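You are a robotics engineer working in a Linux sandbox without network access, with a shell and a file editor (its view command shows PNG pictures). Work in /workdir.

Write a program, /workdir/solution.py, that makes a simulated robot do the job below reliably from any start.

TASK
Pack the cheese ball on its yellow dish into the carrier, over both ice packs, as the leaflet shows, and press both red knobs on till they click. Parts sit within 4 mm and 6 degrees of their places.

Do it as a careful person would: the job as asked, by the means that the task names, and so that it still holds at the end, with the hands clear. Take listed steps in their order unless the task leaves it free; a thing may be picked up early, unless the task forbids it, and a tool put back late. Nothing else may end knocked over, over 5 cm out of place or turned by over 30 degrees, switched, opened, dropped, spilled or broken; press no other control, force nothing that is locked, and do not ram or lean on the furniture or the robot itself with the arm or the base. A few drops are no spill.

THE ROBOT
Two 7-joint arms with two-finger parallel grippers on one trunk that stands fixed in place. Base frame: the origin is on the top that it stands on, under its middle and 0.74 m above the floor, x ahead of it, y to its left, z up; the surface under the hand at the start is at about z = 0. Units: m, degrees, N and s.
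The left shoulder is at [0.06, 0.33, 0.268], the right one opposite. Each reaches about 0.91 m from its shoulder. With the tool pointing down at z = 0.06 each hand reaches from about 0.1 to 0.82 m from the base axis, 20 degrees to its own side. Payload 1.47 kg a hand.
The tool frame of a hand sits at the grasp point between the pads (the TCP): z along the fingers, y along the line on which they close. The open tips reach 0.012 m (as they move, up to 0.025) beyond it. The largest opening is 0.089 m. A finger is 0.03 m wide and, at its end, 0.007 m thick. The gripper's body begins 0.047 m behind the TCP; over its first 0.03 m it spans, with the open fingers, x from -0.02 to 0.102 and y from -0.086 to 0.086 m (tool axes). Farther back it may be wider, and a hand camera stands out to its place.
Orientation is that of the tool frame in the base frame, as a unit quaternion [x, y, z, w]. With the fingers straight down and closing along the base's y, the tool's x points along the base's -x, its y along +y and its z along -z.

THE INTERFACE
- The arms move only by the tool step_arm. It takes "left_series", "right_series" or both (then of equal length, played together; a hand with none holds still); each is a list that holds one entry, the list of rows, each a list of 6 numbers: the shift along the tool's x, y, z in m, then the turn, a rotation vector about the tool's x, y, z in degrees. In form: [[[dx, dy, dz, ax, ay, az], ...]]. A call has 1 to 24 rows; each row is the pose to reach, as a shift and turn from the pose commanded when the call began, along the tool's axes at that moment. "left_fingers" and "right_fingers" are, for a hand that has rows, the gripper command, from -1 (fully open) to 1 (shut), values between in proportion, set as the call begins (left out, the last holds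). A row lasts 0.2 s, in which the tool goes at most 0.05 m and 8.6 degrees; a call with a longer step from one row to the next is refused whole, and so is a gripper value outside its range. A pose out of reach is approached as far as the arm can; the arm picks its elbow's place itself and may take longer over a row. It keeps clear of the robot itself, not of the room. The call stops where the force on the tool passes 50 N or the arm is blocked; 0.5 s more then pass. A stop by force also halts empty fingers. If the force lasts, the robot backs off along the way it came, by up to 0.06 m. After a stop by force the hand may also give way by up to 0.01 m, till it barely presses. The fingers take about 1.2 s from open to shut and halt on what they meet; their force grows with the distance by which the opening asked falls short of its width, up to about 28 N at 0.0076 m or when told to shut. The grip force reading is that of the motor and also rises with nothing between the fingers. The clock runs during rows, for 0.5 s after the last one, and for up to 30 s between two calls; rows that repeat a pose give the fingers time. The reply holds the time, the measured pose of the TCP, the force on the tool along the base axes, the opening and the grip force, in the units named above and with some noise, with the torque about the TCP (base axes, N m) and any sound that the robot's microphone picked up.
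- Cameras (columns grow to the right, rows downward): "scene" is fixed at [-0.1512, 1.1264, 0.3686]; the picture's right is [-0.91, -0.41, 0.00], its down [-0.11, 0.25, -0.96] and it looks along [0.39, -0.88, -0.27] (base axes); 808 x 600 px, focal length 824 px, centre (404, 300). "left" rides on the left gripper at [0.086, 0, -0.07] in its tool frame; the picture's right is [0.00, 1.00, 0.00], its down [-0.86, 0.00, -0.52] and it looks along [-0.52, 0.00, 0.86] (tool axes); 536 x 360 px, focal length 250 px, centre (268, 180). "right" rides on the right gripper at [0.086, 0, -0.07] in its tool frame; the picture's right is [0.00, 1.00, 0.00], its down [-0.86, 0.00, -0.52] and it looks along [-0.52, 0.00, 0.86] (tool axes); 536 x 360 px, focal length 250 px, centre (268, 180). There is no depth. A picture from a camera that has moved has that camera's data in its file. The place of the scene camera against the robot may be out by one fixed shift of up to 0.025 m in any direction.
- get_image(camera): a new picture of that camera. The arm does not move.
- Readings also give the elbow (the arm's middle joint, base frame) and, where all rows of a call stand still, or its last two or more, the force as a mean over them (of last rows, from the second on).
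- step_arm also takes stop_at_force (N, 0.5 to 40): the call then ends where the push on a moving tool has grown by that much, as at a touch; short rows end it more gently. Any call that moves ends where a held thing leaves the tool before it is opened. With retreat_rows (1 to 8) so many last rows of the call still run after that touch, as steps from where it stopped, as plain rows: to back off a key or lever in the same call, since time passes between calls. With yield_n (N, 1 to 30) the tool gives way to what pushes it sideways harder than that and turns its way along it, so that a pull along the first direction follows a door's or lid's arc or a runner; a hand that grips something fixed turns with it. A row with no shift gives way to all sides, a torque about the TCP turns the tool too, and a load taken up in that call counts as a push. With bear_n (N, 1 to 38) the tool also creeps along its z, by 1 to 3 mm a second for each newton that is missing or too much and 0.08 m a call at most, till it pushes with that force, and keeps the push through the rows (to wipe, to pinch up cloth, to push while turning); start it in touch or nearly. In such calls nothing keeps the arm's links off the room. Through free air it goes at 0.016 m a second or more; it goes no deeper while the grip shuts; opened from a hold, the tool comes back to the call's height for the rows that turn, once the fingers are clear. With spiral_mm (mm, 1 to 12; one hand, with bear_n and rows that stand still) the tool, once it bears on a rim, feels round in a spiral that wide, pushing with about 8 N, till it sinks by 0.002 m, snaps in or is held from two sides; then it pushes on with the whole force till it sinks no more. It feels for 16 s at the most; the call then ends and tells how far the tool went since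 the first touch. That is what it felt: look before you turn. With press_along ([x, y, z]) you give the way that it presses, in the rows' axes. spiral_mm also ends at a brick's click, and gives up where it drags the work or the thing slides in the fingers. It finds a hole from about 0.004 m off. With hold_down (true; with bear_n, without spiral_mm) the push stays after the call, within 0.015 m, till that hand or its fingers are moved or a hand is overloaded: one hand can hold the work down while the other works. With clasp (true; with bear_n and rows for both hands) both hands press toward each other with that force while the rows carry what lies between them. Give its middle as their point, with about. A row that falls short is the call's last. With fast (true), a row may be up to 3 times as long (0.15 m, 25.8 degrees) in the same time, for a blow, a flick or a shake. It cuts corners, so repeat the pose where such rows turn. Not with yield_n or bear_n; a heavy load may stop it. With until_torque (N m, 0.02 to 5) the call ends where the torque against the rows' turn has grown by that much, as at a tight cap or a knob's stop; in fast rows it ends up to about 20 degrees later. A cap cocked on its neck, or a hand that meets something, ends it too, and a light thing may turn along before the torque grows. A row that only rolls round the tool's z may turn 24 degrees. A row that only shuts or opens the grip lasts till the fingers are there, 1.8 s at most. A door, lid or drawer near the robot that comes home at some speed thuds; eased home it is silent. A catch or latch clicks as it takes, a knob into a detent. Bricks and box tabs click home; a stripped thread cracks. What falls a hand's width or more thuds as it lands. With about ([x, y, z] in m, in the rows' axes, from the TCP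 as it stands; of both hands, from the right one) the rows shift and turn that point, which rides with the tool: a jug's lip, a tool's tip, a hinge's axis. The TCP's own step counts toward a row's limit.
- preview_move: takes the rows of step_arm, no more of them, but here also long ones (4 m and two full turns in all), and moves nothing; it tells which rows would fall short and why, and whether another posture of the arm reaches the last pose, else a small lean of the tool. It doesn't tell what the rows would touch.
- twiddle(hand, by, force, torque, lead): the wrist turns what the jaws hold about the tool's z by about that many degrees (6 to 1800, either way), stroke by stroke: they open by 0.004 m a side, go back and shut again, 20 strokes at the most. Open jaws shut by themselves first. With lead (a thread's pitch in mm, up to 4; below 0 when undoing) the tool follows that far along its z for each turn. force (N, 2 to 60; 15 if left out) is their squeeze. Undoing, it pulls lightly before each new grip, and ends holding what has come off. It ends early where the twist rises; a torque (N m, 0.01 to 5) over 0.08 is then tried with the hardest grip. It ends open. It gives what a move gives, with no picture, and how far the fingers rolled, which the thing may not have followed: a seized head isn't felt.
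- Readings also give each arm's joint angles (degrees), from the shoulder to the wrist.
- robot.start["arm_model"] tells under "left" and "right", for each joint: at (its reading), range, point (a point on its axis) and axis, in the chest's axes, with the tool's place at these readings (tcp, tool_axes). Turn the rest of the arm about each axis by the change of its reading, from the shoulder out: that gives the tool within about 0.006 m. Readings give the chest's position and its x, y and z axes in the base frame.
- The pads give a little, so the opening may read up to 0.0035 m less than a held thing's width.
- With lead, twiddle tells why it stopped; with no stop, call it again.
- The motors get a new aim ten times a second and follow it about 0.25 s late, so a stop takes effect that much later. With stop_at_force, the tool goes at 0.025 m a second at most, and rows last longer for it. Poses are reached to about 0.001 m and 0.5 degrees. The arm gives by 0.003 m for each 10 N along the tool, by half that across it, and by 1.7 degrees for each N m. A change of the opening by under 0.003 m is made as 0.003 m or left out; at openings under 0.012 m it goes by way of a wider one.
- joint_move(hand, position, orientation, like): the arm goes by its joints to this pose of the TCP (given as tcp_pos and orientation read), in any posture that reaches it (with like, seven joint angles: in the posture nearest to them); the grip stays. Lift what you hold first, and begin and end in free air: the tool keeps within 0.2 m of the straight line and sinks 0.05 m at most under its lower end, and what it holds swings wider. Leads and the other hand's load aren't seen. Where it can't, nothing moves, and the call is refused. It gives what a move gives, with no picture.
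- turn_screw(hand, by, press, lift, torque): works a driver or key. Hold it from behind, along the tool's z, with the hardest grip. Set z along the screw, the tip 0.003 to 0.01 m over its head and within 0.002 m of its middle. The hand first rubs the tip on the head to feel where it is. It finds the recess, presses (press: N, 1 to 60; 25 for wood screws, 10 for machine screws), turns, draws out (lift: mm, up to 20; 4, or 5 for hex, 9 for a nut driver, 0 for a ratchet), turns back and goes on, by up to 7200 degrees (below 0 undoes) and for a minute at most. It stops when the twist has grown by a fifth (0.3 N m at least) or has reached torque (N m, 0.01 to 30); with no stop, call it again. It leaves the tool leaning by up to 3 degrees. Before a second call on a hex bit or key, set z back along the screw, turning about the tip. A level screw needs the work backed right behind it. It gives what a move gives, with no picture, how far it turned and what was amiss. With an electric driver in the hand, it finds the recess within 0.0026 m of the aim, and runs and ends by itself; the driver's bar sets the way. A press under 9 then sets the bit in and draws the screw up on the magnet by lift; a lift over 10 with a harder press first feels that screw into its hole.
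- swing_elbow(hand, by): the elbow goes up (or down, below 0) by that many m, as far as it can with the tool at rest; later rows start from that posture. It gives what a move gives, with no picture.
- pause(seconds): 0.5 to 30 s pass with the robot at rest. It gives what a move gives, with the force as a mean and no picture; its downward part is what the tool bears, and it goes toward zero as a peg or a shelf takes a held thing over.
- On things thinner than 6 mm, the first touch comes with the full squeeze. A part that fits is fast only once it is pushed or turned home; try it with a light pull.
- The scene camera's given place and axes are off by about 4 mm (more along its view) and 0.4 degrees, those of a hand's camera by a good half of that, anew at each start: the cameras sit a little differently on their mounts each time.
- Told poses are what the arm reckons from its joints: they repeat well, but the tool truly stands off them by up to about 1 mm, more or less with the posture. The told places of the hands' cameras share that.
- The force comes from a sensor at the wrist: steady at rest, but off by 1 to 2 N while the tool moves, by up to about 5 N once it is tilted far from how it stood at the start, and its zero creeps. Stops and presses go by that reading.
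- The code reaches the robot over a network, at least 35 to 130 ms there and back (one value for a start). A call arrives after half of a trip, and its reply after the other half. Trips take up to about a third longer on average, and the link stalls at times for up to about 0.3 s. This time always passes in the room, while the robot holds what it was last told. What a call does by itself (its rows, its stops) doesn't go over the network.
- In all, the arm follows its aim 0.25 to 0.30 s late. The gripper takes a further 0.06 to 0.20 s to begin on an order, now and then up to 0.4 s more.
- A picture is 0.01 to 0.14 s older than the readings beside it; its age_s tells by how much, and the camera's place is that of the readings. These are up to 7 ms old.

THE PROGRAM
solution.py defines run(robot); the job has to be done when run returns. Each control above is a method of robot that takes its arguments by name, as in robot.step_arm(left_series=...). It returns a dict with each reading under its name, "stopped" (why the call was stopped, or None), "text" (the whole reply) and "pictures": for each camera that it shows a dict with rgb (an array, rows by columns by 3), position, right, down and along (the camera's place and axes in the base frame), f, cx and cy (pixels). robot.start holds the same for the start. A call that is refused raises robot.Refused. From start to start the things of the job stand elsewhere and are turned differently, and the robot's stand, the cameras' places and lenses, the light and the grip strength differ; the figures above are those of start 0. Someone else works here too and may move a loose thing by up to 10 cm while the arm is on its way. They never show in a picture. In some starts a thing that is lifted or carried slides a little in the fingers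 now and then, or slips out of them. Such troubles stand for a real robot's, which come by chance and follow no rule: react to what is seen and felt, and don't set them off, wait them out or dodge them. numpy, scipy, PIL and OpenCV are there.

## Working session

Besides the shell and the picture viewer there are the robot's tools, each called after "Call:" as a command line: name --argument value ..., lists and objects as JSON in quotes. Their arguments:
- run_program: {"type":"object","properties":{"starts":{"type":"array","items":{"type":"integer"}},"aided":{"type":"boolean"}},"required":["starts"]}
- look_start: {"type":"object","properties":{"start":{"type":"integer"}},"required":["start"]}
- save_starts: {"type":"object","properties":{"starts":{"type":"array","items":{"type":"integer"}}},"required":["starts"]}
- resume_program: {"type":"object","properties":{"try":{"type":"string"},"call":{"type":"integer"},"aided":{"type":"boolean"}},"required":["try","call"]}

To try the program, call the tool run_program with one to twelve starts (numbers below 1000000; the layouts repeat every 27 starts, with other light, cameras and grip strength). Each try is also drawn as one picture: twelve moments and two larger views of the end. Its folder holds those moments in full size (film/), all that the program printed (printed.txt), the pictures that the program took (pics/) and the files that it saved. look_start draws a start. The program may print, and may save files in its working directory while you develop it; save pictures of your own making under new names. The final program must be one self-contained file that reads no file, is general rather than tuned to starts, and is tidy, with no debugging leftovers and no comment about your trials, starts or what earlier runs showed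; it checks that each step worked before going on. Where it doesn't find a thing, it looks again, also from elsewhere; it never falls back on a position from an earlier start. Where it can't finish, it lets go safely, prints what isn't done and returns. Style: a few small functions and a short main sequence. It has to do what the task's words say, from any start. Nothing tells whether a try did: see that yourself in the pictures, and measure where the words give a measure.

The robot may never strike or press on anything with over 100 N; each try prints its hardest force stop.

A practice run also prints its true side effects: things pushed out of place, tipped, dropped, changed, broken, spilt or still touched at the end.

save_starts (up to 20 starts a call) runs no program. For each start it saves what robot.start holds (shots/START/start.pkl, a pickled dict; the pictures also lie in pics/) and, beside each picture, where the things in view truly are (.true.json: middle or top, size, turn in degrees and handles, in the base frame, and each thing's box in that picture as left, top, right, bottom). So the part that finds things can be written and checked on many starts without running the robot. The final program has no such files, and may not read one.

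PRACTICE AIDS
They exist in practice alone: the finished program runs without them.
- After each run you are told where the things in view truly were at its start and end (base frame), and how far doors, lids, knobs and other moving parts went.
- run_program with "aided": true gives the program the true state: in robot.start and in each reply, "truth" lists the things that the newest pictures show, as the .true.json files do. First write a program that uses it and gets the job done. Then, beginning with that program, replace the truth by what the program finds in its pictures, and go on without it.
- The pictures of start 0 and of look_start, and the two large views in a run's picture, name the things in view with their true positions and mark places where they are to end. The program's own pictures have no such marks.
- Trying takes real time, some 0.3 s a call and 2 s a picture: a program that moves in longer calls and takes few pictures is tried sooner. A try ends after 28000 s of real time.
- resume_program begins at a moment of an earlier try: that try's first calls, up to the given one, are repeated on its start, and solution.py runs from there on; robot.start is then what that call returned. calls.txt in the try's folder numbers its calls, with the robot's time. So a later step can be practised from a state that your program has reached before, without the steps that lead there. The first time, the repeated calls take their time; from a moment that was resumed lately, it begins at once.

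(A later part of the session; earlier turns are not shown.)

Call:
run_program --starts '[110,114,117,119,120,121,122,123,124,125,126,127]' --aided true

```text
start 110: the program ran to its end; ended at 471 s after 309 calls; force stops 0; side effects: none; picture: runs/013_start110/film.png
truly, at the start (base frame, m): carrier base middle [0.287, -0.138, 0.031], turned -171.0 degrees; ice pack middle [0.2, 0.087, 0.011], turned -97.0 degrees; ice pack middle [0.057, 0.151, 0.011], turned 124.0 degrees; carrier shelf middle [0.397, -0.437, 0.018], turned -86.0 degrees; cheese ball dish middle [0.237, -0.444, 0.047], turned -91.0 degrees; carrier dome middle [0.357, 0.14, 0.068], turned 87.0 degrees; locking knob middle [0.191, -0.584, 0.011], turned 14.0 degrees; locking knob middle [0.118, -0.425, 0.011], turned -20.0 degrees; leaflet middle [0.586, -0.154, 0.133], turned -90.0 degrees
truly, at the end (base frame, m): carrier base middle [0.287, -0.139, 0.031], turned -171.0 degrees; ice pack middle [0.294, -0.178, 0.016], turned 10.0 degrees; ice pack middle [0.28, -0.099, 0.016], turned -171.0 degrees; carrier shelf middle [0.287, -0.139, 0.048], turned 9.0 degrees; cheese ball dish middle [0.289, -0.139, 0.081], turned 10.0 degrees; carrier dome middle [0.286, -0.139, 0.11], turned 9.0 degrees; locking knob middle [0.418, -0.118, 0.058], turned 28.0 degrees; locking knob middle [0.156, -0.16, 0.058], turned -110.0 degrees
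Trying again: the shelf sits 6 mm and 2 degrees off its place.
The carrier is packed and both knobs have clicked.

start 114: the program ran to its end; ended at 355 s after 180 calls; force stops 0; side effects: none; picture: runs/013_start114/film.png
truly, at the start (base frame, m): carrier base middle [0.304, -0.224, 0.031], turned 5.0 degrees; ice pack middle [0.203, 0.034, 0.011], turned 16.0 degrees; ice pack middle [0.166, 0.2, 0.011], turned 27.0 degrees; carrier shelf middle [0.56, -0.573, 0.018], turned 134.0 degrees; cheese ball dish middle [0.189, -0.583, 0.047], turned -87.0 degrees; carrier dome middle [0.491, 0.195, 0.068], turned 137.0 degrees; locking knob middle [0.31, -0.729, 0.011], turned 37.0 degrees; locking knob middle [0.222, -0.367, 0.011], turned -11.0 degrees; leaflet middle [0.636, -0.204, 0.133], turned -90.0 degrees
truly, at the end (base frame, m): carrier base middle [0.302, -0.222, 0.031], turned 5.0 degrees; ice pack middle [0.3, -0.183, 0.016], turned 5.0 degrees; ice pack middle [0.471, -0.254, 0.011], turned 66.0 degrees; carrier shelf middle [0.56, -0.573, 0.018], turned 134.0 degrees; cheese ball dish middle [0.189, -0.583, 0.047], turned -87.0 degrees; carrier dome middle [0.491, 0.195, 0.068], turned 137.0 degrees; locking knob middle [0.31, -0.729, 0.011], turned 37.0 degrees; locking knob middle [0.222, -0.367, 0.011], turned -11.0 degrees
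Trying again: the base is not where it was.
Trying again: the ice pack slipped out of the fingers.
Trying again: the ice pack slipped out of the fingers.
Trying again: the ice pack cannot be brought to its place.
Trying again: the ice pack cannot be brought to its place.
Trying again: the ice pack cannot be brought to its place.
Trying again: the ice pack cannot be brought to its place.
Trying again: the ice pack cannot be brought to its place.
Giving up: the ice pack could not be packed. Not packed: ice pack, shelf, dish, dome, knob, knob.

start 117: the program ran to its end; ended at 419 s after 294 calls; force stops 0; side effects: none; picture: runs/013_start117/film.png
truly, at the start (base frame, m): carrier base middle [0.4, 0.181, 0.031], turned -87.0 degrees; ice pack middle [0.16, 0.153, 0.011], turned 46.0 degrees; ice pack middle [0.213, 0.379, 0.011], turned -104.0 degrees; carrier shelf middle [0.519, -0.244, 0.018], turned -158.0 degrees; cheese ball dish middle [0.219, -0.086, 0.047], turned -142.0 degrees; carrier dome middle [0.368, 0.513, 0.068], turned 86.0 degrees; locking knob middle [0.298, -0.37, 0.011], turned 163.0 degrees; locking knob middle [0.253, -0.297, 0.011], turned 13.0 degrees; leaflet middle [0.632, 0.11, 0.133], turned -95.0 degrees
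truly, at the end (base frame, m): carrier base middle [0.403, 0.182, 0.031], turned -87.0 degrees; ice pack middle [0.443, 0.183, 0.016], turned -88.0 degrees; ice pack middle [0.213, 0.379, 0.011], turned -104.0 degrees; carrier shelf middle [0.519, -0.244, 0.018], turned -158.0 degrees; cheese ball dish middle [0.219, -0.086, 0.047], turned -142.0 degrees; carrier dome middle [0.368, 0.513, 0.068], turned 86.0 degrees; locking knob middle [0.298, -0.37, 0.011], turned 163.0 degrees; locking knob middle [0.253, -0.297, 0.011], turned 13.0 degrees
Trying again: the ice pack is not where it was.
Trying again: the ice pack slipped out of the fingers.
Trying again: the ice pack slipped out of the fingers.
Trying again: the right arm refused a move: it found no way there; nothing moved.
Trying again: the right arm refused a move: it found no way there; nothing moved.
Trying again: the right arm refused a move: it found no way there; nothing moved.
Trying again: the right arm refused a move: it found no way there; nothing moved.
Trying again: the right arm refused a move: it found no way there; nothing moved.
Trying again: the right arm refused a move: it found no way there; nothing moved.
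Trying again: the right arm refused a move: it found no way there; nothing moved.
Trying again: the right arm refused a move: it found no way there; nothing moved.
Giving up: the ice pack could not be packed. Not packed: ice pack, shelf, dish, dome, knob, knob.

start 119: the program ran to its end; ended at 459 s after 311 calls; force stops 0; side effects: none; picture: runs/013_start119/film.png
truly, at the start (base frame, m): carrier base middle [0.355, -0.19, 0.031], turned -171.0 degrees; ice pack middle [0.19, -0.006, 0.011], turned 21.0 degrees; ice pack middle [0.155, 0.181, 0.011], turned 163.0 degrees; carrier shelf middle [0.527, -0.636, 0.018], turned 8.0 degrees; cheese ball dish middle [0.293, -0.425, 0.047], turned 36.0 degrees; carrier dome middle [0.471, 0.199, 0.068], turned 136.0 degrees; locking knob middle [0.356, -0.56, 0.011], turned -154.0 degrees; locking knob middle [0.165, -0.548, 0.011], turned 79.0 degrees; leaflet middle [0.636, -0.204, 0.133], turned -90.0 degrees
truly, at the end (base frame, m): carrier base middle [0.348, -0.191, 0.031], turned -170.0 degrees; ice pack middle [0.341, -0.153, 0.016], turned 10.0 degrees; ice pack middle [0.354, -0.231, 0.016], turned -170.0 degrees; carrier shelf middle [0.348, -0.192, 0.048], turned 9.0 degrees; cheese ball dish middle [0.348, -0.192, 0.081], turned 10.0 degrees; carrier dome middle [0.349, -0.19, 0.11], turned -170.0 degrees; locking knob middle [0.479, -0.169, 0.058], turned 156.0 degrees; locking knob middle [0.217, -0.213, 0.058], turned -136.0 degrees; microwave time dial middle [0.29, 0.532, 0.327], turned to 0.0 degrees (shut 0.0, open 330.0); microwave start button middle [0.299, 0.51, 0.219], slid to -0.0 (shut 0.0, open 0.002)
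truly, parts that move: microwave time dial turns from 0 (shut) to 330 (open) degrees: 0 at the start, 0 to 0 on the way, 0 at the end; microwave start button slides from 0 (shut) to 2 (open) mm: -0 at the start, -0 to -0 on the way, -0 at the end
Trying again: the right arm refused a move: it found no way there; nothing moved.
Trying again: the knob does not go home.
The carrier is packed and both knobs have clicked.

start 120: the program ran to its end; ended at 720 s after 478 calls; force stops 0; side effects: none; picture: runs/013_start120/film.png
truly, at the start (base frame, m): carrier base middle [0.382, 0.049, 0.031], turned -90.0 degrees; ice pack middle [0.193, 0.326, 0.011], turned -138.0 degrees; ice pack middle [0.214, 0.512, 0.011], turned -42.0 degrees; carrier shelf middle [0.388, -0.273, 0.018], turned -167.0 degrees; cheese ball dish middle [0.189, 0.079, 0.047], turned -165.0 degrees; carrier dome middle [0.526, 0.398, 0.068], turned 155.0 degrees; locking knob middle [0.259, -0.083, 0.011], turned 164.0 degrees; locking knob middle [0.236, -0.358, 0.011], turned 128.0 degrees; leaflet middle [0.628, 0.017, 0.133], turned -91.0 degrees
truly, at the end (base frame, m): carrier base middle [0.539, 0.257, 0.095], turned 165.0 degrees; ice pack middle [0.428, 0.279, 0.044], turned -15.0 degrees; ice pack middle [0.41, 0.364, 0.03], turned -31.0 degrees; carrier shelf middle [0.272, 0.291, 0.076], turned 36.0 degrees; cheese ball dish middle [0.215, 0.267, 0.064], turned -175.0 degrees; carrier dome middle [0.205, 0.217, 0.108], turned 42.0 degrees; locking knob middle [-0.018, 0.254, 0.011], turned -169.0 degrees; locking knob middle [0.221, 0.153, 0.011], turned 54.0 degrees
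truly, parts that move: microwave time dial turns from 0 (shut) to 330 (open) degrees: 0 at the start, 0 to 0 on the way, 0 at the end
Trying again: the shelf slipped out of the fingers.
Trying again: the shelf is not where it was.
Trying again: the knob does not go home.
Trying again: the knob sits 4 mm and 0 degrees off its place.
Trying again: the base is not where it was.
Trying again: the knob slipped out of the fingers.
Trying again: the base is not where it was.
Trying again: the knob slipped out of the fingers.
Trying again: the knob is nowhere to be seen.
Trying again: the knob is nowhere to be seen.
Giving up: the knob could not be packed. Not packed: knob, knob.

start 121: the program ran to its end; ended at 794 s after 524 calls; force stops 0; side effects: none; picture: runs/013_start121/film.png
truly, at the start (base frame, m): carrier base middle [0.325, -0.144, 0.031], turned 1.0 degrees; ice pack middle [0.268, 0.117, 0.011], turned -93.0 degrees; ice pack middle [0.144, 0.158, 0.011], turned 47.0 degrees; carrier shelf middle [0.452, -0.513, 0.018], turned 102.0 degrees; cheese ball dish middle [0.205, -0.368, 0.047], turned 92.0 degrees; carrier dome middle [0.424, 0.273, 0.068], turned -80.0 degrees; locking knob middle [0.197, -0.533, 0.011], turned -90.0 degrees; locking knob middle [0.148, -0.485, 0.011], turned -57.0 degrees; leaflet middle [0.623, -0.12, 0.133], turned -92.0 degrees
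truly, at the end (base frame, m): carrier base middle [0.322, -0.146, 0.031], turned 1.0 degrees; carrier shelf middle [0.322, -0.147, 0.048], turned 1.0 degrees; cheese ball dish middle [0.323, -0.147, 0.081], turned 1.0 degrees; carrier dome middle [0.323, -0.147, 0.11], turned -179.0 degrees; locking knob middle [0.189, -0.148, 0.058], turned 171.0 degrees; locking knob middle [0.455, -0.145, 0.058], turned 10.0 degrees
Trying again: the base is not where it was.
Trying again: the shelf slipped out of the fingers.
Trying again: the shelf slipped out of the fingers.
Trying again: the dish slipped out of the fingers.
Trying again: the knob does not go home.
Trying again: the knob does not go home.
Trying again: the knob does not go home.
Trying again: the knob does not go home.
The carrier is packed and both knobs have clicked.

start 122: the program ran to its end; ended at 674 s after 472 calls; force stops 0; side effects: none; picture: runs/013_start122/film.png
truly, at the start (base frame, m): carrier base middle [0.396, -0.125, 0.031], turned -84.0 degrees; ice pack middle [0.122, -0.066, 0.011], turned -120.0 degrees; ice pack middle [0.252, 0.209, 0.011], turned -2.0 degrees; carrier shelf middle [0.59, -0.48, 0.018], turned -75.0 degrees; cheese ball dish middle [0.198, -0.308, 0.047], turned 72.0 degrees; carrier dome middle [0.436, 0.256, 0.068], turned -90.0 degrees; locking knob middle [0.403, -0.4, 0.011], turned 72.0 degrees; leaflet middle [0.65, -0.109, 0.133], turned -90.0 degrees
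truly, at the end (base frame, m): carrier base middle [0.396, -0.125, 0.031], turned -83.0 degrees; ice pack middle [0.436, -0.121, 0.016], turned -83.0 degrees; carrier shelf middle [0.397, -0.127, 0.048], turned -83.0 degrees; cheese ball dish middle [0.397, -0.126, 0.081], turned -83.0 degrees; carrier dome middle [0.397, -0.127, 0.11], turned 97.0 degrees; locking knob middle [0.412, -0.257, 0.058], turned 20.0 degrees; locking knob middle [0.381, 0.007, 0.058], turned -147.0 degrees
Trying again: the knob does not go home.
Trying again: the base is not where it was.
Trying again: the base is not where it was.
Trying again: the knob does not go home.
Trying again: the base is not where it was.
Trying again: the knob does not go home.
The carrier is packed and both knobs have clicked.

start 123: the program ran to its end; ended at 388 s after 245 calls; force stops 0; side effects: none; picture: runs/013_start123/film.png
truly, at the start (base frame, m): carrier base middle [0.376, -0.109, 0.031], turned -92.0 degrees; ice pack middle [0.175, 0.117, 0.011], turned 172.0 degrees; ice pack middle [0.208, 0.279, 0.011], turned -31.0 degrees; carrier shelf middle [0.39, -0.484, 0.018], turned -43.0 degrees; cheese ball dish middle [0.182, -0.18, 0.047], turned 164.0 degrees; carrier dome middle [0.426, 0.263, 0.068], turned -88.0 degrees; locking knob middle [0.101, -0.53, 0.011], turned -122.0 degrees; locking knob middle [0.347, -0.3, 0.011], turned -36.0 degrees; leaflet middle [0.642, -0.123, 0.133], turned -91.0 degrees
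truly, at the end (base frame, m): carrier base middle [0.375, -0.109, 0.031], turned -92.0 degrees; ice pack middle [0.415, -0.11, 0.016], turned 87.0 degrees; carrier shelf middle [0.375, -0.108, 0.048], turned -92.0 degrees; cheese ball dish middle [0.376, -0.108, 0.081], turned 88.0 degrees; carrier dome middle [0.375, -0.109, 0.11], turned 87.0 degrees; locking knob middle [0.381, 0.024, 0.058], turned 24.0 degrees; locking knob middle [0.37, -0.241, 0.058], turned -29.0 degrees
The carrier is packed and both knobs have clicked.

start 124: the program ran to its end; ended at 400 s after 264 calls; force stops 0; side effects: none; picture: runs/013_start124/film.png
truly, at the start (base frame, m): carrier base middle [0.367, 0.048, 0.031], turned -92.0 degrees; ice pack middle [0.225, 0.225, 0.011], turned 84.0 degrees; ice pack middle [0.16, 0.507, 0.011], turned 61.0 degrees; carrier shelf middle [0.508, -0.25, 0.018], turned 20.0 degrees; cheese ball dish middle [0.249, -0.381, 0.047], turned -79.0 degrees; carrier dome middle [0.389, 0.381, 0.068], turned -86.0 degrees; locking knob middle [0.291, -0.267, 0.011], turned 166.0 degrees; locking knob middle [0.282, -0.149, 0.011], turned -79.0 degrees; leaflet middle [0.635, 0.109, 0.133], turned -87.0 degrees
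truly, at the end (base frame, m): carrier base middle [0.369, 0.045, 0.031], turned -93.0 degrees; ice pack middle [0.409, 0.044, 0.016], turned 87.0 degrees; ice pack middle [0.33, 0.047, 0.016], turned -93.0 degrees; carrier shelf middle [0.369, 0.046, 0.048], turned 88.0 degrees; cheese ball dish middle [0.368, 0.047, 0.081], turned -93.0 degrees; carrier dome middle [0.369, 0.045, 0.11], turned -93.0 degrees; locking knob middle [0.362, -0.088, 0.058], turned 24.0 degrees; locking knob middle [0.375, 0.178, 0.058], turned 44.0 degrees
Trying again: the dish is not where it was.
The carrier is packed and both knobs have clicked.

start 125: the program ran to its end; ended at 926 s after 575 calls; force stops 1, the hardest at 50 N; side effects: none; picture: runs/013_start125/film.png
truly, at the start (base frame, m): carrier base middle [0.394, 0.016, 0.031], turned -84.0 degrees; ice pack middle [0.226, 0.118, 0.011], turned 96.0 degrees; ice pack middle [0.226, 0.383, 0.011], turned -45.0 degrees; carrier shelf middle [0.255, -0.411, 0.018], turned -114.0 degrees; cheese ball dish middle [0.14, -0.068, 0.047], turned -67.0 degrees; carrier dome middle [0.572, 0.345, 0.068], turned -177.0 degrees; locking knob middle [0.256, -0.212, 0.011], turned 102.0 degrees; locking knob middle [0.352, -0.215, 0.011], turned -60.0 degrees; leaflet middle [0.625, -0.042, 0.133], turned -86.0 degrees
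truly, at the end (base frame, m): carrier base middle [0.396, -0.01, 0.031], turned -82.0 degrees; ice pack middle [0.435, -0.003, 0.016], turned 98.0 degrees; ice pack middle [0.357, -0.014, 0.016], turned 98.0 degrees; carrier shelf middle [0.396, -0.009, 0.048], turned -81.0 degrees; cheese ball dish middle [0.395, -0.009, 0.081], turned -81.0 degrees; carrier dome middle [0.397, -0.011, 0.11], turned -82.0 degrees; locking knob middle [0.239, -0.14, 0.011], turned 131.0 degrees; locking knob middle [0.246, -0.031, 0.011], turned 61.0 degrees
truly, parts that move: microwave start button slides from 0 (shut) to 2 (open) mm: -0 at the start, -0 to -0 on the way, -0 at the end; microwave time dial turns from 0 (shut) to 330 (open) degrees: 0 at the start, 0 to 0 on the way, 0 at the end; microwave stop button slides from 0 (shut) to 2 (open) mm: -0 at the start, -0 to -0 on the way, -0 at the end
Trying again: the dome does not go home.
Trying again: the knob cannot be brought to its place.
Trying again: the right arm refused a move: it found no way there; nothing moved.
Trying again: the knob does not go home.
Trying again: the knob does not go home.
Trying again: the knob does not go home.
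Trying again: the knob does not go home.
Trying again: the knob does not go home.
Trying again: the knob does not go home.
Giving up: the knob could not be packed. Not packed: knob, knob.

start 126: the program ran to its end; ended at 359 s after 243 calls; force stops 0; side effects: none; picture: runs/013_start126/film.png
truly, at the start (base frame, m): carrier base middle [0.409, -0.094, 0.031], turned -80.0 degrees; ice pack middle [0.199, -0.026, 0.011], turned 141.0 degrees; ice pack middle [0.074, 0.143, 0.011], turned -5.0 degrees; carrier shelf middle [0.413, -0.434, 0.018], turned -169.0 degrees; carrier dome middle [0.413, 0.293, 0.068], turned -87.0 degrees; locking knob middle [0.227, -0.18, 0.011], turned 172.0 degrees; locking knob middle [0.251, -0.246, 0.011], turned -136.0 degrees; leaflet middle [0.636, -0.104, 0.133], turned -90.0 degrees
truly, at the end (base frame, m): carrier base middle [0.41, -0.095, 0.031], turned -80.0 degrees; ice pack middle [0.449, -0.089, 0.016], turned 99.0 degrees; ice pack middle [0.372, -0.102, 0.016], turned 99.0 degrees; carrier shelf middle [0.411, -0.095, 0.048], turned -80.0 degrees; cheese ball dish middle [0.41, -0.094, 0.081], turned -81.0 degrees; carrier dome middle [0.409, -0.096, 0.11], turned -80.0 degrees; locking knob middle [0.388, 0.036, 0.058], turned -28.0 degrees; locking knob middle [0.432, -0.226, 0.058], turned 79.0 degrees
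The carrier is packed and both knobs have clicked.

start 127: the program ran to its end; ended at 372 s after 242 calls; force stops 0; side effects: none; picture: runs/013_start127/film.png
truly, at the start (base frame, m): carrier base middle [0.409, -0.089, 0.031], turned -84.0 degrees; ice pack middle [0.241, 0.122, 0.011], turned -83.0 degrees; ice pack middle [0.099, 0.169, 0.011], turned 46.0 degrees; carrier shelf middle [0.38, -0.443, 0.018], turned 173.0 degrees; cheese ball dish middle [0.137, -0.128, 0.047], turned 26.0 degrees; carrier dome middle [0.467, 0.301, 0.068], turned -164.0 degrees; locking knob middle [0.185, -0.327, 0.011], turned -77.0 degrees; locking knob middle [0.418, -0.571, 0.011], turned 27.0 degrees; leaflet middle [0.634, -0.126, 0.133], turned -91.0 degrees
truly, at the end (base frame, m): carrier base middle [0.412, -0.091, 0.031], turned -83.0 degrees; ice pack middle [0.451, -0.086, 0.016], turned 96.0 degrees; ice pack middle [0.373, -0.095, 0.016], turned -84.0 degrees; carrier shelf middle [0.412, -0.092, 0.048], turned -83.0 degrees; cheese ball dish middle [0.412, -0.093, 0.081], turned -83.0 degrees; carrier dome middle [0.412, -0.09, 0.11], turned 96.0 degrees; locking knob middle [0.427, -0.224, 0.058], turned 159.0 degrees; locking knob middle [0.397, 0.041, 0.058], turned 65.0 degrees
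truly, parts that move: microwave start button slides from 0 (shut) to 2 (open) mm: -0 at the start, -0 to -0 on the way, -0 at the end
The carrier is packed and both knobs have clicked.
```

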